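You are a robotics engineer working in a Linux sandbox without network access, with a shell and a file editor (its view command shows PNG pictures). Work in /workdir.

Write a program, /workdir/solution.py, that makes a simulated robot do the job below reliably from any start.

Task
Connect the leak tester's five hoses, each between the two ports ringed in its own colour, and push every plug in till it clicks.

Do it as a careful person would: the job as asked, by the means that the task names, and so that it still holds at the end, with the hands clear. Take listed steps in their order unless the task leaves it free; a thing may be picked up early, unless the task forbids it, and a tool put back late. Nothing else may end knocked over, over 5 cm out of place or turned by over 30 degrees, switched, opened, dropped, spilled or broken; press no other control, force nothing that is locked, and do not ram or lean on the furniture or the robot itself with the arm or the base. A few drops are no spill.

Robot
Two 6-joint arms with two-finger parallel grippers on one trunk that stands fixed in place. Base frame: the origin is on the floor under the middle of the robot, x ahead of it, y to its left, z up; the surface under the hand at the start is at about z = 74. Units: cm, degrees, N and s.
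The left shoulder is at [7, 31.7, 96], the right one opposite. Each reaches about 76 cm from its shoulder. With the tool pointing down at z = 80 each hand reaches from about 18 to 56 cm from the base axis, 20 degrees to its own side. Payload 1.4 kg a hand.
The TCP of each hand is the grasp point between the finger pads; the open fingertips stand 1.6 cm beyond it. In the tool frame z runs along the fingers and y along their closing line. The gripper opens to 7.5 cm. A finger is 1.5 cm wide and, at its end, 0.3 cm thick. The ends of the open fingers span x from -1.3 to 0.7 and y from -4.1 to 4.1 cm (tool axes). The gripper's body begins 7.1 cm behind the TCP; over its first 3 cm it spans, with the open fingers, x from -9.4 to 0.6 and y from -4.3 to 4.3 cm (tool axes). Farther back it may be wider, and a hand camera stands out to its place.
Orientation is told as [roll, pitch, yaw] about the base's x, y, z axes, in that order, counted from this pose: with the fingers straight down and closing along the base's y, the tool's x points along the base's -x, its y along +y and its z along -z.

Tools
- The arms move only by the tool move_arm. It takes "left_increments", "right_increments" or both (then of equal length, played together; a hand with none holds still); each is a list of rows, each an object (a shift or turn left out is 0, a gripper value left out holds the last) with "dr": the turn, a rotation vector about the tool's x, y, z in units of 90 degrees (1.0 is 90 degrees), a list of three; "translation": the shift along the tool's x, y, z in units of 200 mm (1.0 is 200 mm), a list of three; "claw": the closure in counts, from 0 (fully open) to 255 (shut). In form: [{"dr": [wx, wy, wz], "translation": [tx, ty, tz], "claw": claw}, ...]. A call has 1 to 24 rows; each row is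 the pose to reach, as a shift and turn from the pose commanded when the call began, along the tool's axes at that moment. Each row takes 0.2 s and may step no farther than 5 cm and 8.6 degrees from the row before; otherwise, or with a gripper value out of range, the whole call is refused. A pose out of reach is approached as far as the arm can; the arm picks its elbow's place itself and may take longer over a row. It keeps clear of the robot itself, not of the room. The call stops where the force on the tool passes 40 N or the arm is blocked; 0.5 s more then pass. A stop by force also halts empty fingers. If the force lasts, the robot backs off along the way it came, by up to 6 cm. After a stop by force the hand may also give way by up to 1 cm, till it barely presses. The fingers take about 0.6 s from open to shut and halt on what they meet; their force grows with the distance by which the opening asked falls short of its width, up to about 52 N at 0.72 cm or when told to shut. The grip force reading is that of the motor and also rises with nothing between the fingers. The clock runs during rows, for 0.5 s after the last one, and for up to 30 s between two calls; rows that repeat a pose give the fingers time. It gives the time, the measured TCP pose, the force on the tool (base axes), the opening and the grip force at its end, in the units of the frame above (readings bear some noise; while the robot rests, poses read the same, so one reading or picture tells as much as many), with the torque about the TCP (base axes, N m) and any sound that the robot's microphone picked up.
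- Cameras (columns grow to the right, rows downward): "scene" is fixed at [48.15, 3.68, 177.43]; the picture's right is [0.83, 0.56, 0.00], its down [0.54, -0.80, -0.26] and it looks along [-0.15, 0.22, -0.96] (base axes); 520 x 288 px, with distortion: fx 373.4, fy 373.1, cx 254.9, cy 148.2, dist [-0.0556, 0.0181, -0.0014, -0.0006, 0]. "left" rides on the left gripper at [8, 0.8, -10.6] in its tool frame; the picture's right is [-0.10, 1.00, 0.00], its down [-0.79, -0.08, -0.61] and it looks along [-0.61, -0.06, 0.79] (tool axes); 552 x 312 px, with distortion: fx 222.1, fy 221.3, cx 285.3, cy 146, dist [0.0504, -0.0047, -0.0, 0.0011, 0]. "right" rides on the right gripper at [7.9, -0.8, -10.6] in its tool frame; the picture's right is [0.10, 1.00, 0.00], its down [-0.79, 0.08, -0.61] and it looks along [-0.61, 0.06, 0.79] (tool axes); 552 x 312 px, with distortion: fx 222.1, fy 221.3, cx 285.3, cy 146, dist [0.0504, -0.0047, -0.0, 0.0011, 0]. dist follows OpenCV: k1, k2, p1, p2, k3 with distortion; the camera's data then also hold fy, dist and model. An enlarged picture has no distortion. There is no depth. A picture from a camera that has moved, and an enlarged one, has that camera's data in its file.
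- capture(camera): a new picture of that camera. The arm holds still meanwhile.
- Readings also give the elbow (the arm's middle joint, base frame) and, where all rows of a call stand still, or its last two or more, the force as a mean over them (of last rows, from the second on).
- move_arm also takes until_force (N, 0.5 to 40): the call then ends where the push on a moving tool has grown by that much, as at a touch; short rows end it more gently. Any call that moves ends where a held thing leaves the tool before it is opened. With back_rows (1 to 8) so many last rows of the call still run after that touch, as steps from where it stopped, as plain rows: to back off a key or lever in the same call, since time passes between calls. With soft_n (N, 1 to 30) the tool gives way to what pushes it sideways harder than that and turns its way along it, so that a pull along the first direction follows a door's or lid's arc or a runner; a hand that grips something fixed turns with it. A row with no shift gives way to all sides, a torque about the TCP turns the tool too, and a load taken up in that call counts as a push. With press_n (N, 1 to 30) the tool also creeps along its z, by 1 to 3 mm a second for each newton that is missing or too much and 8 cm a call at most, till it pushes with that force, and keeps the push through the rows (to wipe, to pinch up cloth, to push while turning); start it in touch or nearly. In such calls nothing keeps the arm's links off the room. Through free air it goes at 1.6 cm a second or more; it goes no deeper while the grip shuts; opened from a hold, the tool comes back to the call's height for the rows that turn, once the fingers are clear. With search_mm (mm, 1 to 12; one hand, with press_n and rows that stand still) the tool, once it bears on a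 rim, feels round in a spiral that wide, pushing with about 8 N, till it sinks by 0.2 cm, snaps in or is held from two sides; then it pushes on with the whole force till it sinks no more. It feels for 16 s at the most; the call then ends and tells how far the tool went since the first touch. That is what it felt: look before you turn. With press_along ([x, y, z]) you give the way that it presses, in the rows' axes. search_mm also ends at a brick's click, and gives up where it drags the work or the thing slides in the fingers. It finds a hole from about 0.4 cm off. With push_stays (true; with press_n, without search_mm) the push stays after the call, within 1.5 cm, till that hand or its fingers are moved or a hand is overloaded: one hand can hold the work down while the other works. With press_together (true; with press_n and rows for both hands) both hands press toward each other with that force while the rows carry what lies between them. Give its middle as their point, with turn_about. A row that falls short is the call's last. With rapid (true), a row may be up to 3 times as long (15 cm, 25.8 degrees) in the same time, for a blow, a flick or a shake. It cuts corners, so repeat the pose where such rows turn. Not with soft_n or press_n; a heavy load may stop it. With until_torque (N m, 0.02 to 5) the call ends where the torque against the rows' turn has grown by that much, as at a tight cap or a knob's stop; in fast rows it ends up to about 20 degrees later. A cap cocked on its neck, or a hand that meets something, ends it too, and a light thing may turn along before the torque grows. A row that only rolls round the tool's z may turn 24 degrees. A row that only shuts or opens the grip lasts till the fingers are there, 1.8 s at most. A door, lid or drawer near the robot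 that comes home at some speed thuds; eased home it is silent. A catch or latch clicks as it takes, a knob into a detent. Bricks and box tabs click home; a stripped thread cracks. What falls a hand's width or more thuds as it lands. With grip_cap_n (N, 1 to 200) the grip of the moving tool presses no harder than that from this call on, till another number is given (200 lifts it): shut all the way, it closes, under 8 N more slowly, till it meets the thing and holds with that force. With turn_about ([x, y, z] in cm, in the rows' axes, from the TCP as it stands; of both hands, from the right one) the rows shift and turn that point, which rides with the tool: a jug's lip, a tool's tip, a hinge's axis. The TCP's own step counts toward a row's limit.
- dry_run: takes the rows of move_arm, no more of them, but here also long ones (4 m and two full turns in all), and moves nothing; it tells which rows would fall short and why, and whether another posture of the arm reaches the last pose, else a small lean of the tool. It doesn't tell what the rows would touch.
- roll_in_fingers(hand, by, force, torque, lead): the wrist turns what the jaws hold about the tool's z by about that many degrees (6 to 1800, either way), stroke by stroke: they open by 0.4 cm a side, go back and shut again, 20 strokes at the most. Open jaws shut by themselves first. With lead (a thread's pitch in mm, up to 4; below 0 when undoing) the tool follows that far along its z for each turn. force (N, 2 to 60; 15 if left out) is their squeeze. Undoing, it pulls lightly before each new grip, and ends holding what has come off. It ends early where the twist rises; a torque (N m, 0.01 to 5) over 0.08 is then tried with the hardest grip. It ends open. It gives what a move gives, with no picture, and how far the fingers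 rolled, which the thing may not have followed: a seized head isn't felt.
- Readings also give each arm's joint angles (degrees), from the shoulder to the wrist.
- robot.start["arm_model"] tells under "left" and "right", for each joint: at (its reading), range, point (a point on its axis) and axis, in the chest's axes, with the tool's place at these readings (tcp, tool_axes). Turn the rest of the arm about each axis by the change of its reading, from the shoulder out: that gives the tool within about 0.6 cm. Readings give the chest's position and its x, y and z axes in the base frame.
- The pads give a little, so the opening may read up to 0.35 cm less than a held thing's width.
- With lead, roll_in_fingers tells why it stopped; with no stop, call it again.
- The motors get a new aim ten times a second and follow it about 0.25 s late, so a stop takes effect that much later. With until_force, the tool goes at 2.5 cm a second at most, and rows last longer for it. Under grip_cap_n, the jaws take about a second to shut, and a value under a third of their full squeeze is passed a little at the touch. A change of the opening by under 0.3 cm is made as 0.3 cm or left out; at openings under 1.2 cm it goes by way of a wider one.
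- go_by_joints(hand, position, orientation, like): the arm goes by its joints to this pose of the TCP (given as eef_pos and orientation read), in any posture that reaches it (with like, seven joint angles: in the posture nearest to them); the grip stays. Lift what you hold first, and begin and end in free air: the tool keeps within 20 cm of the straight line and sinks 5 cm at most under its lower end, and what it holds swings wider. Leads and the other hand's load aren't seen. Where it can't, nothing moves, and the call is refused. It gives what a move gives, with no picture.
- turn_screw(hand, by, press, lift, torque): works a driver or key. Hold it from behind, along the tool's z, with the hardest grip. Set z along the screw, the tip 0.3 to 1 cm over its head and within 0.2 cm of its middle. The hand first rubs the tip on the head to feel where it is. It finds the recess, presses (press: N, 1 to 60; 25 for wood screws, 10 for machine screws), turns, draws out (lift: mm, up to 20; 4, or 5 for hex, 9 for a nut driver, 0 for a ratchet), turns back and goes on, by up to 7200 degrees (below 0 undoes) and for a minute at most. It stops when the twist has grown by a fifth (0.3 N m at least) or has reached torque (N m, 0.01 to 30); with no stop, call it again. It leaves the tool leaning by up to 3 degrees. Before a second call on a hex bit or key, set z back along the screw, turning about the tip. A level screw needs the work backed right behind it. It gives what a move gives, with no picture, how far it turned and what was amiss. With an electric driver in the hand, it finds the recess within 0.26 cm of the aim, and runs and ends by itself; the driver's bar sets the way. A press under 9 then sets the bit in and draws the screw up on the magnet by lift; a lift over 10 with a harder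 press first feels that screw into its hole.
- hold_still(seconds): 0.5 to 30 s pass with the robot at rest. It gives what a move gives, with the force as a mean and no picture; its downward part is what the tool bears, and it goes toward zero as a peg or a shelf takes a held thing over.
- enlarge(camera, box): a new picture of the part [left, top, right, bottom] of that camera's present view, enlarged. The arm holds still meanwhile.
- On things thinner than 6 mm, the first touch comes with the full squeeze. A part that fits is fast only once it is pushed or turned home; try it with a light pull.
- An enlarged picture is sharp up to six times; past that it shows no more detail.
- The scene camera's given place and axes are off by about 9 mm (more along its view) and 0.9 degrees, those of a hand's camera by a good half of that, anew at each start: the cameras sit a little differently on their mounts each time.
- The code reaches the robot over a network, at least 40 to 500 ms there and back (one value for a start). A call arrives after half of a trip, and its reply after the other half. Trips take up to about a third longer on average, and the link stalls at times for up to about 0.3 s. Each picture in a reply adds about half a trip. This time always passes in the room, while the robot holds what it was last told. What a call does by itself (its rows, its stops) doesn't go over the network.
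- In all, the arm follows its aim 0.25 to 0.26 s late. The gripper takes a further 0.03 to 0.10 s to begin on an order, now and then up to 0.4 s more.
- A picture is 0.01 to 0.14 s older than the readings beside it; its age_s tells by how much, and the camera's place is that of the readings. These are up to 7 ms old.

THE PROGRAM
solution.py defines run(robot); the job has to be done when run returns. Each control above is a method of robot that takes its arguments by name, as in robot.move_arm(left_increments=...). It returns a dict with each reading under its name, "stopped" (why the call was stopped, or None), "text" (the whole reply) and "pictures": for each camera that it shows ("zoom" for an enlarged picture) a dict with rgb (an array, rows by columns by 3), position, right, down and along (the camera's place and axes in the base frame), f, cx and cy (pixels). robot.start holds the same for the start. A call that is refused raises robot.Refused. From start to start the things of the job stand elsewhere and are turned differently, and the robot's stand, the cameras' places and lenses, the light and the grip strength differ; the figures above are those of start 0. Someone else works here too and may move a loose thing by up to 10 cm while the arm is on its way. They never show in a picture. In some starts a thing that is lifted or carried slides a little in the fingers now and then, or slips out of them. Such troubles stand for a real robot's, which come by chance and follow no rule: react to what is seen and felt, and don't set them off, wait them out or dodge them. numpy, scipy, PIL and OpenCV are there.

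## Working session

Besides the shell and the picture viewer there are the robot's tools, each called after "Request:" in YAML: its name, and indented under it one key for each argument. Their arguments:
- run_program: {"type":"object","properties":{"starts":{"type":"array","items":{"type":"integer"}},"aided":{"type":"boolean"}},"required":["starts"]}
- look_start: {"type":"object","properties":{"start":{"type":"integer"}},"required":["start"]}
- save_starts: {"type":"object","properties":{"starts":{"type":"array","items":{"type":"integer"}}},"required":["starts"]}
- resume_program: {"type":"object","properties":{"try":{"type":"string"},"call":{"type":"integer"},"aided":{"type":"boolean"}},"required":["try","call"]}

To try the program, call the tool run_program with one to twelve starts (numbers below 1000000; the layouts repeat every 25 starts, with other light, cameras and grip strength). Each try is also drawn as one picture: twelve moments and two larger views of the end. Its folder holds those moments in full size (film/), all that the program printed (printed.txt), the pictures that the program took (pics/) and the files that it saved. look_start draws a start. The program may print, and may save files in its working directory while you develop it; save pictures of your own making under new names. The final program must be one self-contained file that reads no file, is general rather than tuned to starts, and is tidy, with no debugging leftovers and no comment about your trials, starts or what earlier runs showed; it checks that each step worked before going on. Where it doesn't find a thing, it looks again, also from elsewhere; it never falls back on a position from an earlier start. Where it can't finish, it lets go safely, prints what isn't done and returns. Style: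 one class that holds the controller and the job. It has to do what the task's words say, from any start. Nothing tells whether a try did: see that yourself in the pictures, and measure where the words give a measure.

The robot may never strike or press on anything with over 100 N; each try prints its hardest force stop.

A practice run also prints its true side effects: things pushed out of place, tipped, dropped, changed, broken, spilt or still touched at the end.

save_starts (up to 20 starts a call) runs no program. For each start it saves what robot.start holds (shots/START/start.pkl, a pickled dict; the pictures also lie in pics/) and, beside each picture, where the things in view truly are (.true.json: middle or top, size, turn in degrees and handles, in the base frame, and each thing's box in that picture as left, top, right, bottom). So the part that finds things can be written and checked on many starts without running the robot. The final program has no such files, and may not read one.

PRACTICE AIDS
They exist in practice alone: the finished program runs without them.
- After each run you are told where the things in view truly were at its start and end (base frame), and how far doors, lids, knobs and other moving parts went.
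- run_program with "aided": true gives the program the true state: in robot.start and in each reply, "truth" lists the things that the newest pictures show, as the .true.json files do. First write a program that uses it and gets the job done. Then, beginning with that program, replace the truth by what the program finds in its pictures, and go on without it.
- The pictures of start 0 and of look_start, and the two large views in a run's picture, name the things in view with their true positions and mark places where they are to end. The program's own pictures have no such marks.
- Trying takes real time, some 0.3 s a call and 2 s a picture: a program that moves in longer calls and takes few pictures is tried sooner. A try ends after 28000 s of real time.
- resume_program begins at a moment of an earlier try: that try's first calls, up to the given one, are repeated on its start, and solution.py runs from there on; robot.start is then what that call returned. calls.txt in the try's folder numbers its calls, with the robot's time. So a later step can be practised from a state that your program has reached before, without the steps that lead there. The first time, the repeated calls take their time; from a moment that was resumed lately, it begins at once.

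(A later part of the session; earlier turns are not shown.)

```bash
cd /workdir; sed -n 520,620p dev/job.py; cat dev/geo.py dev/parts.py
```

```text
        self.heard.discard('pop')
        self.seated.discard(key)
        self.lift_clear(self.table + 26)
        R = attitude(self.tester[1] + 180, -20)
        far, near = (self.raised(self.on_tester([x, self.lane(colour), 0]), R, self.table + z) for x, z in ((30, 27), (22, 11)))
        self.go(*near, via=[far], step=2.5)
        self.seat(colour, self.ports[BLOCKS, colour])

    # ---------------------------------------------------------------- the job

    def next_plug(self):
        """Colour, sleeve middle and tip direction of the plug to take next; a hose that is begun comes first."""
        expected, self.expected = self.expected, None
        plug = expected and self.measure_plug(*expected)
        if not plug:
            self.check_tester()
            expected = self.survey(self.begun() or [colour for colour in COLOURS if self.open_ports(colour)])
            plug = self.measure_plug(*expected)
        if not plug:
            self.tried.append(expected[1])
            raise RuntimeError(f'the {expected[0]} plug was lost from sight')
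        return expected[0], *plug

    def connect_next(self):
        """Takes the next plug and seats it."""
        if 'pop' in self.heard:
            self.check_seats()
        begun = self.begun()
        if begun and (self.setbacks > 2 or self.open_ports(begun[0])[0][0] == BLOCKS):
            colour, self.setbacks = begun[0], 0
            self.check_tester()
            self.hang_anew(colour)
        else:
            colour, middle, axis = self.next_plug()
            grasp = self.plan_grasp(middle, axis)
            if grasp:
                self.pick(colour, middle, axis, grasp)
            else:
                self.fetch(colour, middle, axis)
            self.set_grip(0)
            if begun:
                self.go(*self.raised(self.p, self.R, self.table + 9), step=2)
            else:
                self.hang_out(self.lane(colour))
            self.seat(colour, self.open_ports(colour)[0])
        self.setbacks = 0
        if colour in self.begun():
            self.expected = colour, self.on_tester([30, self.lane(colour), -2.7]), unit(level(self.tester[1]) - .8 * UP)

    def check_seats(self):
        """Looks at the ports from several sides, and strikes out those that show empty."""
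        self.heard.discard('pop')
        for view in self.port_views():
            empty = {key for key, place in self.match_rings(find_rings(view), 2) if key in self.seated}
            say('seats', empty)  #dbg
            self.seated -= empty

    def put_down(self):
        """Lays what the hand holds on the table in front of the tester, and lifts the hand clear."""
        if self.tester_local(self.p)[0] < 11:
            if not self.held:
                self.set_grip(GRASP_OPENING)
            self.lift_clear(self.table + 18)
        if self.held and self.opening > SLEEVE_GRIP[0]:
            begun = self.begun()
            lane = self.lane(begun[0]) if begun else 13 * np.sign(self.tester_local(self.arm.points[0])[1])
            for x, tilt in product((30, 28, 26), (-15, -30)):
                place = self.on_tester([x, lane, 3.6 - PORT_HEIGHT])
                R = attitude(self.tester[1] + 180, tilt)
                if self.reachable(place - R @ PAD, R):
                    break
            if not begun:
                self.travel(*self.raised(self.on_tester([x, -lane, 0]), R, self.table + 24), self.table + 24)
            self.travel(place - R @ PAD, R, self.table + (14 if begun else 4))
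            self.expected = begun and (begun[0], place - 1.5 * UP, unit(level(self.tester[1]) - UP))
        self.release()

    def work(self):
        """Seats plug after plug; after a mishap it lets go and looks afresh."""
        self.find_tester()
        self.calibrate()
        self.check_tester()
        self.make_room()
        for _ in range(TROUBLES):
            try:
                for _ in range(30):
                    self.mark()  #dbg
                    if len(self.seated) >= LIMIT:
                        return
                    self.connect_next()
            except RuntimeError as trouble:
                say('TROUBLE', trouble)  #dbg
                self.setbacks += 1
                self.put_down()
"""Connects the five hoses of a leak tester, each between the two ports of its colour.

Lengths are in cm, angles in degrees, forces in N. A hand's attitude is told by
its heading (the way that its camera side faces), its tilt (fingers towards the
heading) and its roll (fingers to the side).
"""
from itertools import combinations, product
from math import acos, asin, atan2, cos, degrees, radians, sin
from types import SimpleNamespace

import cv2
import numpy as np
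from scipy import ndimage
from scipy.optimize import least_squares
from scipy.spatial.transform import Rotation

UP = np.array([0., 0., 1.])
TOOL_DOWN = np.diag([-1., 1., -1.])


# ---------------------------------------------------------------- geometry

def norm(v):
    return float(np.sqrt(np.dot(v, v)))


def unit(v):
    return np.asarray(v, float) / max(norm(v), 1e-9)


def cross(a, b):
    return np.array([a[1] * b[2] - a[2] * b[1], a[2] * b[0] - a[0] * b[2], a[0] * b[1] - a[1] * b[0]])


def wrap(angle):
    return (angle + 180) % 360 - 180


def turn(axis, angle):
    """Rotation about a unit axis."""
    x, y, z = axis
    skew = np.array([[0, -z, y], [z, 0, -x], [-y, x, 0]])
    return np.eye(3) + sin(radians(angle)) * skew + (1 - cos(radians(angle))) * skew @ skew


def from_vector(v):
    return turn(unit(v), norm(v))


def to_vector(rotation):
    return Rotation.from_matrix(rotation).as_rotvec(degrees=True)


def orthonormal(columns):
    u, _, v = np.linalg.svd(np.array(columns, float).T)
    return u @ v


def swing(axis, a, b):
    """Signed angle about an axis from a to b."""
    return degrees(atan2(axis @ cross(a, b), a @ b - (a @ axis) * (b @ axis)))


def level(heading):
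    return np.array([cos(radians(heading)), sin(radians(heading)), 0.])


def bearing(v):
    return degrees(atan2(v[1], v[0]))


def attitude(heading, tilt=0., roll=0.):
    """Tool axes; the roll is about the level line of the heading."""
    ahead = level(heading)
    upright = np.stack([ahead, cross(-UP, ahead), -UP], 1)
    return turn(ahead, roll) @ upright @ turn((0, 1, 0), tilt)


# -------------------------------------------------------------- kinematics

def make_arm(model, chest):
    """Geometry of one arm at the joint readings of its model."""
    joints = [j for j, axis in enumerate(model['axis']) if any(axis)]
    at, limits, points, axes = (np.array(model[key], float)[joints] for key in ('at', 'range', 'point', 'axis'))
    axes /= np.linalg.norm(axes, axis=1)[:, None]
    points += chest
    upper, fore = points[2] - points[1], points[3] - points[2]
    bend = swing(axes[1], upper, fore)
    limits[2, 0] = at[2] - bend + 6
    return SimpleNamespace(at=at, limits=limits, points=points, axes=axes, upper=upper, fore=fore, bend=bend,
                           wrist=points[5] + axes[5] * ((points[4] - points[5]) @ axes[5]),
                           tcp=np.array(model['tcp']) + chest, tool=orthonormal(model['tool_axes']))


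def forward(arm, q):
    """TCP, tool axes, joint axes and points on them at the joint angles q."""
    rotation, shift, axes, points = np.eye(3), np.zeros(3), [], []
    for axis, point, angle in zip(arm.axes, arm.points, q - arm.at):
        axes.append(rotation @ axis)
        points.append(rotation @ point + shift)
        rotation = rotation @ turn(axis, angle)
        shift = points[-1] - rotation @ point
    return rotation @ arm.tcp + shift, rotation @ arm.tool, np.array(axes), np.array(points)


def inverse(arm, p, R):
    """Joint angles for a pose; out of reach, the elbow comes out straight."""
    axes, points, pitch_axis = arm.axes, arm.points, arm.axes[1]
    whole = R @ arm.tool.T
    wrist = p + whole @ (arm.wrist - arm.tcp)
    pan = swing(axes[0], arm.wrist - points[0], wrist - points[0])
    undo = turn(axes[0], -pan)
    wrist, whole = points[0] + undo @ (wrist - points[0]), undo @ whole
    last = whole @ axes[5]
    side = degrees(asin(np.clip(last @ pitch_axis, -1, 1)) - asin(axes[5] @ pitch_axis))
    side *= np.sign(pitch_axis @ cross(axes[4], axes[5]))
    pitch = swing(pitch_axis, turn(axes[4], side) @ axes[5], last)
    lead = turn(pitch_axis, pitch)
    spin = swing(axes[5], arm.tool[:, 0], (lead @ turn(axes[4], side)).T @ whole @ arm.tool[:, 0])
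    span = wrist - lead @ (arm.wrist - points[3]) - points[1]
    a, b = norm(arm.upper), norm(arm.fore)
    elbow = degrees(acos(np.clip((span @ span - a * a - b * b) / (2 * a * b), -1, 1))) - arm.bend
    shoulder = swing(pitch_axis, arm.upper + turn(pitch_axis, elbow) @ arm.fore, span)
    return wrap(arm.at + [pan, shoulder, elbow, pitch - shoulder - elbow, side, spin])


def joint_margin(arm, q):
    return float(np.minimum(q - arm.limits[:, 0], arm.limits[:, 1] - q).min())


# ------------------------------------------------------ the things and the hand

COLOURS = ('red', 'yellow', 'green', 'blue', 'white')
MANIFOLD, BLOCKS = 0, 1

# The tester's frame starts at the middle port of the manifold; x runs towards the blocks.
PITCH = 7.
PORTS = {(row, k): np.array([7.5 * row, PITCH * (k - 2), 1. * row]) for row in (MANIFOLD, BLOCKS) for k in range(5)}
RING_RADIUS = 1.61
PORT_HEIGHT = 4.6
CHAMBER_RADIUS, CHAMBER_AXIS, CAP_FACE, ARCH_TOP = 1.4, -2., 20.1, 14.
# Boxes: x from, x to, y from, y to, top.
TESTER_BOXES = np.array([(-3, 20.6, -21.8, 18.2, -3.4), (-2.2, 2.2, -21.8, 17.5, 0)]
                        + [(5.3, 9.7, y - 2.2, y + 2.2, 1) for y in PITCH * np.arange(-2, 3)]
                        + [(9.7, CAP_FACE, y - 1.4, y + 1.4, -.6) for y in PITCH * np.arange(-2, 3)])
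TESTER_MIDDLE = np.array([8.8, -1.8, 0])
SHELF_BOX = np.array([(-30, 16., -43.2, 43.2, 86.)])
SHELF_ROOM, BASE_ROOM, LONGEST_SLIDE = 21., 12., 4.3

# Places on a plug are told by their distance from its tip.
SLEEVE_RADIUS, SLEEVE_FRONT, SLEEVE_REAR, NIPPLE_RADIUS = .7, 1.2, 3.9, .38
SLEEVE_MIDDLE = (SLEEVE_FRONT + SLEEVE_REAR) / 2
# Edges of a held plug: place, radius, angle round from the camera, and whether the edge is a rim.
HELD_EDGES = np.array(
    [(s, NIPPLE_RADIUS, a, 0) for s in np.linspace(.2, .5, 4) for a in (-90, 90)]
    + [(s, .65, a, 0) for s in np.linspace(1.7, 3.6, 6) for a in (-80, 80)]
    + [(s, .87 - .115 * s, a, 0) for s in np.linspace(4.25, 4.55, 4) for a in (-90, 90)]
    + [(s, radius, a, 1) for s, radius, wide, count in ((.125, NIPPLE_RADIUS, 55, 6), (1.22, .655, 70, 11), (3.9, .65, 65, 11), (4.625, .338, 45, 5))
       for a in np.linspace(-wide, wide, count)])
GRIP_PLACE, GRASP_OPENING, SLEEVE_GRIP = 2.7, 2.6, (1.05, 1.52)
UPRIGHT_LEANS = 1., 37.
PAD = np.array([-.3, 0, 1.])
SIGHT = unit([-.36, 0, 1])

NOMINAL_TABLE = 74.
WHITE_OVER_TABLE = np.array([1, 1.05, 1.17])
JOINT_STIFFNESS = np.array([80., 80, 80, 10, 10, 10])
JOINT_FRICTION = np.array([.28, .6, .38, .18, .32, .3])


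def claw_for(opening):
    return int(np.clip(255 * (1 - opening / 7.5), 0, 255))


def hand_points(opening):
    """Points on the fingers, the gripper's body and the camera, in tool axes."""
    points = [(x, side * (opening / 2 + thick), 1.6 - back)
              for back in (0, .7, 1.5, 2.5, 4, 6) for x in (-.9 - .9 * back, -.3 - .4 * back, .4)
              for thick in (0, .3 + .34 * back) for side in (-1, 1)]
    points += [(x, side * (opening / 2 + thick), -5.3) for x in (-9.4, -7.8) for thick in (0, 1.5, 3) for side in (-1, 1)]
    points += product((-9.4, -6, -3, .6), (-4.3, 0, 4.3), (-7.1, -10.1))
    points += product((6.5, 9.5), (-2, 2), (-9, -12))
    return np.array(points)


def tops(boxes, points, margin):
    """Height of the highest box under each point."""
    x, y = points[:, :1], points[:, 1:2]
    over = (x > boxes[:, 0] - margin) & (x < boxes[:, 1] + margin) & (y > boxes[:, 2] - margin) & (y < boxes[:, 3] + margin)
    return np.where(over, boxes[:, 4], -np.inf).max(1)
```

Request:
run_program:
  starts: [16,9,2,3,14,11,24,20]
  aided: true

```text
start 16: the program ran to its end; ended at 1851 s after 1401 calls; force stops 0; side effects: none; picture: runs/031_start16/film.png
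truly, at the start (base frame, cm): blue hose middle [47.6, 51.2, 74.4]; blue plug middle [48.0, 67.5, 74.7], turned -1.0 degrees; blue plug middle [47.1, 34.9, 74.7], turned 178.0 degrees; red hose middle [62.0, 44.8, 74.4]; red plug middle [61.4, 61.1, 74.7], turned 2.0 degrees; red plug middle [62.4, 28.5, 74.7], turned -179.0 degrees; white hose middle [58.2, 55.8, 74.4]; white plug middle [57.2, 72.1, 74.7], turned 4.0 degrees; white plug middle [59.1, 39.5, 74.7], turned 179.0 degrees; green hose middle [47.4, 11.7, 74.4]; green plug middle [48.1, 28.0, 74.7], turned -2.0 degrees; green plug middle [46.7, -4.6, 74.7], turned 173.0 degrees; yellow hose middle [54.5, 18.5, 74.4]; yellow plug middle [52.0, 34.7, 74.7], turned 9.0 degrees; yellow plug middle [57.0, 2.4, 74.7], turned -172.0 degrees; worn segment middle [29.8, -12.2, 75.4], turned -55.0 degrees
truly, at the end (base frame, cm): blue hose middle [22.1, 24.6, 84.8]; blue plug middle [21.9, 29.9, 79.8], turned -123.0 degrees; blue plug middle [29.2, 22.7, 80.7], turned 170.0 degrees; red hose middle [24.3, 45.5, 85.1]; red plug middle [22.3, 50.9, 79.7], turned -69.0 degrees; red plug middle [29.6, 43.7, 80.7], turned -173.0 degrees; white hose middle [25.6, 29.7, 88.4]; white plug middle [21.7, 22.9, 79.7], turned 97.0 degrees; white plug middle [29.4, 36.7, 80.7], turned 160.0 degrees; green hose middle [23.5, 44.5, 85.6]; green plug middle [29.8, 50.8, 80.7], turned -18.0 degrees; green plug middle [22.0, 36.9, 79.9], turned -25.0 degrees; yellow hose middle [27.0, 36.7, 85.0]; yellow plug middle [29.4, 29.7, 80.7], turned -5.0 degrees; yellow plug middle [22.1, 43.9, 79.7], turned 98.0 degrees; leak tester middle [31.0, 34.9, 76.8], turned -91.0 degrees

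start 9: the program ran to its end; ended at 895 s after 475 calls; force stops 0; side effects: none; picture: runs/031_start9/film.png
truly, at the start (base frame, cm): blue hose middle [54.3, 55.4, 74.4]; blue plug middle [54.3, 71.7, 74.7], turned 0.0 degrees; blue plug middle [54.2, 39.1, 74.7], turned 179.0 degrees; red hose middle [59.4, 39.5, 75.2]; red plug middle [50.6, 52.6, 75.8], turned 71.0 degrees; red plug middle [63.9, 24.1, 74.8], turned -152.0 degrees; white hose middle [63.6, 53.8, 74.7]; white plug middle [64.9, 70.0, 74.7], turned -6.0 degrees; white plug middle [61.5, 37.6, 74.7], turned 174.0 degrees; green hose middle [54.4, 15.9, 74.4]; green plug middle [55.7, 32.2, 74.7], turned -4.0 degrees; green plug middle [53.2, -0.3, 74.7], turned 171.0 degrees; yellow hose middle [58.9, 13.3, 74.4]; yellow plug middle [60.4, 29.5, 74.7], turned -5.0 degrees; yellow plug middle [57.3, -3.0, 74.7], turned 174.0 degrees; hand nut middle [40.8, -24.2, 90.9], turned -90.0 degrees
truly, at the end (base frame, cm): blue hose middle [34.0, 34.5, 82.9]; blue plug middle [43.7, 32.6, 76.5], turned -130.0 degrees; blue plug middle [34.1, 29.2, 80.7], turned 5.0 degrees; red hose middle [59.9, 39.0, 74.5]; red plug middle [54.2, 54.2, 74.7], turned -156.0 degrees; red plug middle [66.3, 24.0, 74.7], turned 26.0 degrees; white hose middle [63.6, 53.8, 74.7]; white plug middle [65.0, 70.0, 74.7], turned -6.0 degrees; white plug middle [61.6, 37.6, 74.7], turned 174.0 degrees; green hose middle [33.0, 50.0, 88.1]; green plug middle [36.7, 57.1, 80.7], turned 5.0 degrees; green plug middle [28.0, 43.8, 79.7], turned -51.0 degrees; yellow hose middle [58.9, 13.3, 74.4]; yellow plug middle [60.6, 29.5, 74.7], turned 175.0 degrees; yellow plug middle [57.4, -2.9, 74.7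], turned -5.0 degrees; hand nut middle [40.8, -24.2, 90.9], turned -90.0 degrees

start 2: the program ran to its end; ended at 1036 s after 694 calls; force stops 0; side effects: none; picture: runs/031_start2/film.png
truly, at the start (base frame, cm): blue hose middle [51.1, 45.2, 74.4]; blue plug middle [51.8, 61.5, 74.7], turned 178.0 degrees; blue plug middle [50.6, 28.9, 74.7], turned -1.0 degrees; red hose middle [67.5, 36.1, 74.7]; red plug middle [69.6, 52.3, 74.7], turned -13.0 degrees; red plug middle [66.6, 19.8, 74.7], turned -179.0 degrees; white hose middle [67.7, 47.8, 74.4]; white plug middle [61.8, 63.1, 74.7], turned 19.0 degrees; white plug middle [73.5, 32.6, 74.7], turned -159.0 degrees; green hose middle [57.2, 23.4, 74.4]; green plug middle [54.6, 39.5, 74.7], turned 4.0 degrees; green plug middle [61.8, 7.8, 74.7], turned -159.0 degrees; yellow hose middle [61.9, 14.9, 74.4]; yellow plug middle [56.8, 30.4, 74.7], turned -162.0 degrees; yellow plug middle [67.6, -0.4, 74.7], turned 20.0 degrees; leak tester middle [35.2, 33.7, 76.8], turned -90.0 degrees
truly, at the end (base frame, cm): blue hose middle [26.8, 23.1, 85.8]; blue plug middle [26.2, 28.5, 79.7], turned -112.0 degrees; blue plug middle [33.7, 21.5, 80.7], turned 171.0 degrees; red hose middle [31.3, 46.1, 88.8]; red plug middle [33.7, 42.5, 80.7], turned -49.0 degrees; red plug middle [26.2, 49.5, 79.7], turned 88.0 degrees; white hose middle [31.2, 28.5, 87.9]; white plug middle [33.7, 35.5, 80.7], turned -13.0 degrees; white plug middle [26.2, 21.5, 79.7], turned 21.0 degrees; green hose middle [27.9, 43.2, 85.4]; green plug middle [33.7, 49.6, 80.7], turned 7.0 degrees; green plug middle [26.2, 35.5, 79.7], turned -46.0 degrees; yellow hose middle [31.1, 35.7, 88.1]; yellow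 plug middle [33.6, 28.5, 80.8], turned 21.0 degrees; yellow plug middle [26.2, 42.5, 79.7], turned 45.0 degrees; leak tester middle [35.2, 33.7, 76.8], turned -90.0 degrees

start 3: the program ran to its end; ended at 1341 s after 950 calls; force stops 0; side effects: none; picture: runs/031_start3/film.png
truly, at the start (base frame, cm): blue hose middle [50.0, 53.8, 74.4]; blue plug middle [50.0, 70.1, 74.7], turned 1.0 degrees; blue plug middle [50.0, 37.5, 74.7], turned 179.0 degrees; red hose middle [58.1, 47.7, 74.6]; red plug middle [51.7, 62.7, 74.7], turned 18.0 degrees; red plug middle [66.5, 33.8, 74.7], turned -142.0 degrees; white hose middle [60.5, 50.3, 74.4]; white plug middle [61.3, 66.6, 74.7], turned -178.0 degrees; white plug middle [58.3, 34.2, 74.7], turned -11.0 degrees; green hose middle [50.8, 11.8, 74.4]; green plug middle [51.7, 28.1, 74.7], turned -3.0 degrees; green plug middle [49.9, -4.4, 74.7], turned 173.0 degrees; yellow hose middle [54.7, 14.0, 74.4]; yellow plug middle [55.4, 30.3, 74.7], turned -2.0 degrees; yellow plug middle [53.9, -2.3, 74.7], turned 177.0 degrees; leak tester middle [33.8, 35.5, 76.8], turned -96.0 degrees
truly, at the end (base frame, cm): blue hose middle [32.9, 23.7, 78.2]; blue plug middle [46.1, 25.0, 75.3], turned 123.0 degrees; blue plug middle [27.3, 33.4, 76.0], turned 171.0 degrees; red hose middle [31.3, 47.7, 88.7]; red plug middle [26.6, 52.2, 79.7], turned -120.0 degrees; red plug middle [33.3, 44.4, 80.7], turned 161.0 degrees; white hose middle [41.5, 35.9, 84.2]; white plug middle [46.7, 27.6, 75.5], turned 150.0 degrees; white plug middle [32.5, 37.4, 80.7], turned -176.0 degrees; green hose middle [31.6, 44.7, 85.8]; green plug middle [34.1, 51.4, 80.7], turned -9.0 degrees; green plug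 middle [25.1, 38.3, 79.7], turned -55.0 degrees; yellow hose middle [30.3, 38.6, 86.6]; yellow plug middle [31.7, 30.4, 80.7], turned -15.0 degrees; yellow plug middle [25.8, 45.3, 79.8], turned 105.0 degrees; leak tester middle [33.8, 35.5, 76.8], turned -96.0 degrees

start 14: the program ran to its end; ended at 1255 s after 822 calls; force stops 0; side effects: none; picture: runs/031_start14/film.png
truly, at the start (base frame, cm): blue hose middle [58.5, 49.7, 74.4]; blue plug middle [57.9, 65.9, 74.7], turned 3.0 degrees; blue plug middle [59.1, 33.4, 74.7], turned -178.0 degrees; red hose middle [65.4, 39.8, 74.4]; red plug middle [62.4, 55.8, 74.7], turned 11.0 degrees; red plug middle [68.4, 23.8, 74.7], turned -170.0 degrees; white hose middle [71.2, 48.1, 74.4]; white plug middle [68.3, 64.1, 74.7], turned 11.0 degrees; white plug middle [74.1, 32.0, 74.7], turned -174.0 degrees; green hose middle [57.3, 9.5, 74.4]; green plug middle [56.4, 25.8, 74.7], turned 4.0 degrees; green plug middle [58.3, -6.8, 74.7], turned 179.0 degrees; yellow hose middle [60.0, 2.5, 74.4]; yellow plug middle [58.9, 18.7, 74.7], turned 4.0 degrees; yellow plug middle [60.9, -13.8, 74.7], turned -177.0 degrees; hand nut middle [45.8, -29.2, 90.9], turned -90.0 degrees
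truly, at the end (base frame, cm): blue hose middle [38.0, 26.7, 88.7]; blue plug middle [32.6, 29.8, 79.7], turned -107.0 degrees; blue plug middle [40.3, 23.0, 80.7], turned -164.0 degrees; red hose middle [36.6, 49.0, 88.1]; red plug middle [31.7, 50.7, 79.7], turned 113.0 degrees; red plug middle [39.5, 44.0, 80.7], turned -125.0 degrees; white hose middle [72.6, 48.6, 74.4]; white plug middle [68.3, 64.2, 74.7], turned -160.0 degrees; white plug middle [75.0, 32.5, 74.7], turned 5.0 degrees; green hose middle [39.2, 44.8, 83.3]; green plug middle [39.3, 51.0, 80.8], turned -9.0 degrees; green plug middle [32.3, 36.8, 79.8], turned -46.0 degrees; yellow hose middle [60.2, 3.8, 74.4]; yellow plug middle [59.9, 20.1, 74.7], turned 3.0 degrees; yellow plug middle [60.8, -12.5, 74.7], turned -180.0 degrees; leak tester middle [41.3, 35.3, 76.8], turned -88.0 degrees

start 11: the program ran to its end; ended at 727 s after 533 calls; force stops 1, the hardest at 40 N; side effects: none; picture: runs/031_start11/film.png
truly, at the start (base frame, cm): blue hose middle [60.0, -6.2, 74.4]; blue plug middle [60.0, 10.1, 74.7], turned 0.0 degrees; blue plug middle [60.0, -22.5, 74.7], turned 180.0 degrees; red hose middle [63.4, -5.3, 74.4]; red plug middle [63.1, 11.0, 74.7], turned 2.0 degrees; red plug middle [63.7, -21.6, 74.7], turned -179.0 degrees; white hose middle [71.8, -9.6, 74.4]; white plug middle [71.9, 6.7, 74.7], turned 0.0 degrees; white plug middle [71.8, -25.9, 74.7], turned 176.0 degrees; green hose middle [56.3, -45.3, 74.4]; green plug middle [60.8, -29.7, 74.7], turned -15.0 degrees; green plug middle [51.8, -61.0, 74.7], turned 164.0 degrees; yellow hose middle [60.7, -53.3, 74.4]; yellow plug middle [65.3, -37.6, 74.7], turned -16.0 degrees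; yellow plug middle [56.0, -68.9, 74.7], turned 163.0 degrees; plunger middle [50.8, 37.3, 80.7], turned -50.0 degrees
truly, at the end (base frame, cm): blue hose middle [39.1, -45.5, 83.5]; blue plug middle [45.2, -44.8, 76.2], turned -41.0 degrees; blue plug middle [43.4, -40.9, 80.7], turned 97.0 degrees; red hose middle [63.4, -5.3, 74.4]; red plug middle [63.1, 11.0, 74.7], turned 3.0 degrees; red plug middle [63.7, -21.6, 74.7], turned 171.0 degrees; white hose middle [71.8, -9.6, 74.4]; white plug middle [71.9, 6.7, 74.7], turned 0.0 degrees; white plug middle [71.8, -25.9, 74.7], turned 176.0 degrees; green hose middle [53.5, -40.8, 75.8]; green plug middle [54.1, -28.7, 76.3], turned -121.0 degrees; green plug middle [40.7, -45.7, 76.0], turned -95.0 degrees; yellow hose middle [60.7, -53.3, 74.4]; yellow plug middle [65.3, -37.6, 74.7], turned -16.0 degrees; yellow plug middle [56.0, -68.9, 74.7], turned 163.0 degrees; leak tester middle [43.4, -28.6, 76.8], turned -83.0 degrees

start 24: the program ran to its end; ended at 1116 s after 856 calls; force stops 0; side effects: none; picture: runs/031_start24/film.png
truly, at the start (base frame, cm): blue hose middle [42.2, 53.6, 74.5]; blue plug middle [41.6, 69.9, 74.7], turned 2.0 degrees; blue plug middle [43.2, 37.4, 74.7], turned -172.0 degrees; red hose middle [40.7, 57.7, 74.6]; red plug middle [34.3, 72.7, 74.7], turned 19.0 degrees; red plug middle [48.6, 43.5, 74.7], turned -145.0 degrees; white hose middle [55.0, 52.6, 74.4]; white plug middle [58.2, 68.6, 74.7], turned -10.0 degrees; white plug middle [51.9, 36.6, 74.7], turned -8.0 degrees; green hose middle [40.4, 10.4, 74.4]; green plug middle [44.0, 26.3, 74.7], turned -12.0 degrees; green plug middle [36.9, -5.5, 74.7], turned 163.0 degrees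; yellow hose middle [57.6, 17.8, 74.4]; yellow plug middle [57.7, 34.1, 74.7], turned 0.0 degrees; yellow plug middle [57.4, 1.5, 74.7], turned 179.0 degrees; leak tester middle [25.7, 35.4, 76.8], turned -86.0 degrees
truly, at the end (base frame, cm): blue hose middle [39.2, 28.6, 77.6]; blue plug middle [31.4, 41.7, 76.6], turned 61.0 degrees; blue plug middle [50.9, 18.7, 74.7], turned -108.0 degrees; red hose middle [21.9, 46.5, 87.2]; red plug middle [20.9, 51.7, 79.7], turned 127.0 degrees; red plug middle [28.4, 44.7, 80.7], turned -69.0 degrees; white hose middle [61.2, 28.1, 74.6]; white plug middle [59.1, 43.0, 74.8], turned -163.0 degrees; white plug middle [53.3, 19.5, 74.9], turned -102.0 degrees; green hose middle [42.1, 11.6, 74.4]; green plug middle [48.9, 26.3, 74.7], turned -29.0 degrees; green plug middle [37.0, -3.9, 74.7], turned 163.0 degrees; yellow hose middle [35.8, 32.7, 85.1]; yellow plug middle [28.5, 30.8, 80.7], turned -52.0 degrees; yellow plug middle [42.7, 33.1, 75.6], turned 47.0 degrees; leak tester middle [30.0, 35.9, 76.8], turned -90.0 degrees

start 20: the program ran to its end; ended at 1913 s after 1196 calls; force stops 2, the hardest at 40 N; side effects: none; picture: runs/031_start20/film.png
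truly, at the start (base frame, cm): blue hose middle [55.0, -8.6, 74.4]; blue plug middle [55.4, 7.7, 74.7], turned -1.0 degrees; blue plug middle [54.6, -24.9, 74.7], turned 178.0 degrees; red hose middle [62.8, -6.6, 74.4]; red plug middle [63.6, 9.7, 74.7], turned -3.0 degrees; red plug middle [61.9, -22.8, 74.7], turned 177.0 degrees; white hose middle [75.8, -16.7, 74.4]; white plug middle [74.0, -0.5, 74.7], turned 7.0 degrees; white plug middle [77.7, -32.9, 74.7], turned -178.0 degrees; green hose middle [57.3, -51.9, 74.4]; green plug middle [58.7, -35.7, 74.7], turned -4.0 degrees; green plug middle [55.8, -68.1, 74.7], turned 171.0 degrees; yellow hose middle [62.5, -50.7, 74.4]; yellow plug middle [64.4, -34.5, 74.7], turned -7.0 degrees; yellow plug middle [60.5, -66.9, 74.7], turned 173.0 degrees; plunger middle [50.8, 37.3, 80.7], turned -50.0 degrees
truly, at the end (base frame, cm): blue hose middle [35.1, -36.4, 88.9]; blue plug middle [30.7, -33.3, 79.7], turned -110.0 degrees; blue plug middle [38.1, -40.4, 80.7], turned -165.0 degrees; red hose middle [60.0, -43.0, 74.5]; red plug middle [56.1, -38.6, 74.7], turned -36.0 degrees; red plug middle [59.4, -35.2, 74.7], turned 77.0 degrees; white hose middle [76.1, -16.6, 74.4]; white plug middle [74.1, -0.4, 74.7], turned -172.0 degrees; white plug middle [77.8, -32.8, 74.7], turned 5.0 degrees; green hose middle [32.6, -18.8, 85.5]; green plug middle [38.3, -12.4, 80.7], turned -17.0 degrees; green plug middle [30.7, -26.4, 79.7], turned -69.0 degrees; yellow hose middle [35.7, -26.3, 87.8]; yellow plug middle [38.1, -33.4, 80.7], turned -1.0 degrees; yellow plug middle [30.8, -19.3, 79.7], turned 50.0 degrees; leak tester middle [39.7, -28.2, 76.8], turned -90.0 degrees
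```

```bash
cd /workdir; cat dev/s.py; python3 dev/s.py '031_start9'; python3 dev/s.py '031_start2'
```

```text
# one line per step: s.py run [from-call [to-call]]
import sys,glob,re
lo=int(sys.argv[2]) if len(sys.argv)>2 else 0; hi=int(sys.argv[3]) if len(sys.argv)>3 else 1e9
num=lambda s:[float(x) for x in re.findall(r'-?\d+\.?\d*(?:e-?\d+)?',re.sub(r'np\.float\d+','',s))]
f1=lambda v:','.join('%.1f'%x for x in v); f0=lambda v:','.join('%.0f'%x for x in v)
import math
for d in sorted(glob.glob('/workdir/runs/'+sys.argv[1])):
    print('####',d.split('/')[-1],end=''); n=0; push=None; tb=False
    for l in open(d+'/log.txt'):
        m=re.match(r'  \. (\d+)',l)
        if m:
            n=int(m[1])
            if lo<=n<=hi and ('stopped' in l or 'thud' in l or 'pop' in l or 'left the' in l): print(' !%d:%s'%(n,re.sub(r'.*\] |stopped in row.*?: |; the comm.*|\(the read.*','',l).strip()[-40:].replace('; the commanded pose is now the measured one','')),end='')
            continue
        if not lo<=n<=hi or l.startswith(('  . ','spotted','search','calib','aimed','picked','pull')): continue
        w=l.split(); v=num(l)
        if not w: continue
        if push and w[0]!='push': print(push,end=''); push=None
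        if w[0]=='==': print('\n%d(%d)'%(v[0],(len(v)-1)//2),end='')
        elif w[0]=='measured': print(' %s[%s h%d d%d]'%(w[1][0].upper(),f0(v[:2]),math.degrees(math.atan2(v[4],v[3])),-math.degrees(math.asin(max(-1,min(1,v[5]))))),end='')
        elif w[0]=='hover': print((' hov%.1f(%s)'%(v[0],f1(v[1:3])) if v[0]<1.1 or max(map(abs,v[1:3]))>.5 else '')+(' c%.0f'%v[4] if v[4]>2.5 else ''),end='')
        elif w[0]=='grasp': print(' at(%s)'%f1(v[:3]) if max(map(abs,v[:3]))>.45 else '',end='')
        elif w[0]=='held' and w[1]!='back': print(' φ%.0f%s'%(v[5],'?' if v[1]+v[0]<=1.3 else '~' if v[0]+v[1]<1.45 else ''),end='')
        elif w[0]=='held': print(' back(%s)'%f1(v),end='')
        elif w[0]=='pivot': print(' %s%.1f'%('C' if v[0]>0 else 'F',v[4]) if v[4]>.4 or v[4]<-.7 else ' C' if v[0]>0 else ' F',end='')
        elif w[0]=='ring': print(' noring' if len(v)<2 else ' ring(%s)'%f1(v[:3]) if max(map(abs,v[:3]))>.6 else '',end='')
        elif w[0] in('touch','room'): pass
        elif w[0]=='regrip': print(' rg%.1f'%v[2],end='')
        elif w[0]=='push': push=' OK%d'%v[0] if 'True' in l else ' x%d(%s)'%(v[0],f1(v[1:4]))
        elif w[0]=='TROUBLE': print(' T%d:%s'%(n,' '.join(w[1:]).replace('the ','').replace('plug ','')[:45]),end='')
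        elif w[0]=='fetch': print(' fetch->%s'%f0(v[3:5]),end='')
        elif w[0]=='follow': print(' follow(%s)'%f1(v[:3]),end='')
        else: print(' '+' '.join(l.split())[:110],end='')
    print(push or '')
#### 031_start9
31(0) G[29,-9 h85 d0] φ62 C C φ29 φ28 x27(-0.6,-0.4,-0.9) φ29 x27(-0.5,-0.3,-0.7) φ29 OK21
100(1) G[21,9 h111 d2] hov0.3(1.1,-0.3) T107:green has moved
110(1) G[30,4 h-50 d22] φ64 !140:the held thing left the tool T140:arm stopped: stopped in row 8 (left hand): he
143(1) G[26,1 h-85 d0] F F F φ5 φ5 OK21
182(2) B[27,-2 h-80 d0] F F φ6? F F φ9 φ8 x33(-0.7,0.0,-1.2) φ8 x21(0.0,-0.1,-0.1) φ8 OK27
260(3) T282:no loose in sight: blue
285(3) T300:no loose in sight: blue
303(3) T318:no loose in sight: blue
321(3) anew blue (1, 0) unplug 8 [0.04 0.04 0.32] {'snap'} !330:heard: pop unplug 14 [1.74 0.03 2.56] {'snap', 'pop'} φ11 φ11 OK21
351(3) T373:no loose in sight: blue
376(3) T391:no loose in sight: blue
394(3) T409:no loose in sight: blue
412(3) anew blue (1, 0) unplug 8 [0.04 0.01 0.33] {'snap'} !421:heard: pop unplug 14 [ 1.67 -0.07 2.56] {'pop', 'snap'} φ11 φ10 x21(0.1,0.1,-0.1) φ10 OK21
448(3) B[17,-10 h-19 d54] T454:blue is out of reach
457(3) T472:no loose in sight: blue
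#### 031_start2
31(0) G[29,4 h92 d0] φ65 C C φ16 φ16 OK21
78(1) G[30,17 h6 d39] c5 F F φ5 φ4 x33(-0.7,-0.2,-0.9) φ4 OK27
135(2) B[25,-6 h-90 d0] φ66 C C φ14 φ14 x21(-0.1,-0.1,-0.2) φ14 x21(-0.0,-0.1,-0.1) φ14 x21(0.0,-0.2,-0.1) φ14 x21(-0.1,-0.1,-0.2) φ14 x21(-0.2,-0.2,-0.1) φ14 x21(-0.1,-0.1,-0.1) φ14 x27(-0.9,0.0,-0.5) φ14 x21(-0.1,-0.2,-0.2) φ14 OK21
274(3) B[29,-14 h3 d45] c5 F F φ3 φ4 OK21
314(4) Y[28,-6 h100 d0] φ65 C C φ18 φ18~ !360:the tool changed by as much as was asked OK21 hooked [-0.5, -0.5, -0.8]
364(5) Y[31,-1 h17 d34] F F φ-1 F F φ6 φ6 OK27
420(6) W[27,22 h131 d0] c6 φ78~ C C φ16 φ16 x21(0.0,0.1,-0.1) φ15 x21(-0.0,-0.1,-0.1) φ16 !491:the tool changed by as much as was asked OK21 hooked [-1.0, 0.8, -0.3]
495(7) W[28,2 h-54 d65] hov0.4(-1.1,-0.3) T501:white has moved
504(7) W[31,1 h-35 d39] hov0.8(1.1,-0.3) F F φ16 φ8 x27(-0.5,0.3,-0.7) φ16~ x21(-0.2,-0.1,-0.2) φ16~ x27(-0.8,-0.1,-1.6)
573(8) R[42,21 h101 d0] fetch->26,15 c7 rg-0.2 φ72 C C-0.8 φ6 φ6 x21(0.1,-0.1,-0.1) φ6 OK21
641(9) R[32,4 h-7 d34] F F φ-7 F F φ7 φ7 OK21
694(10)
```

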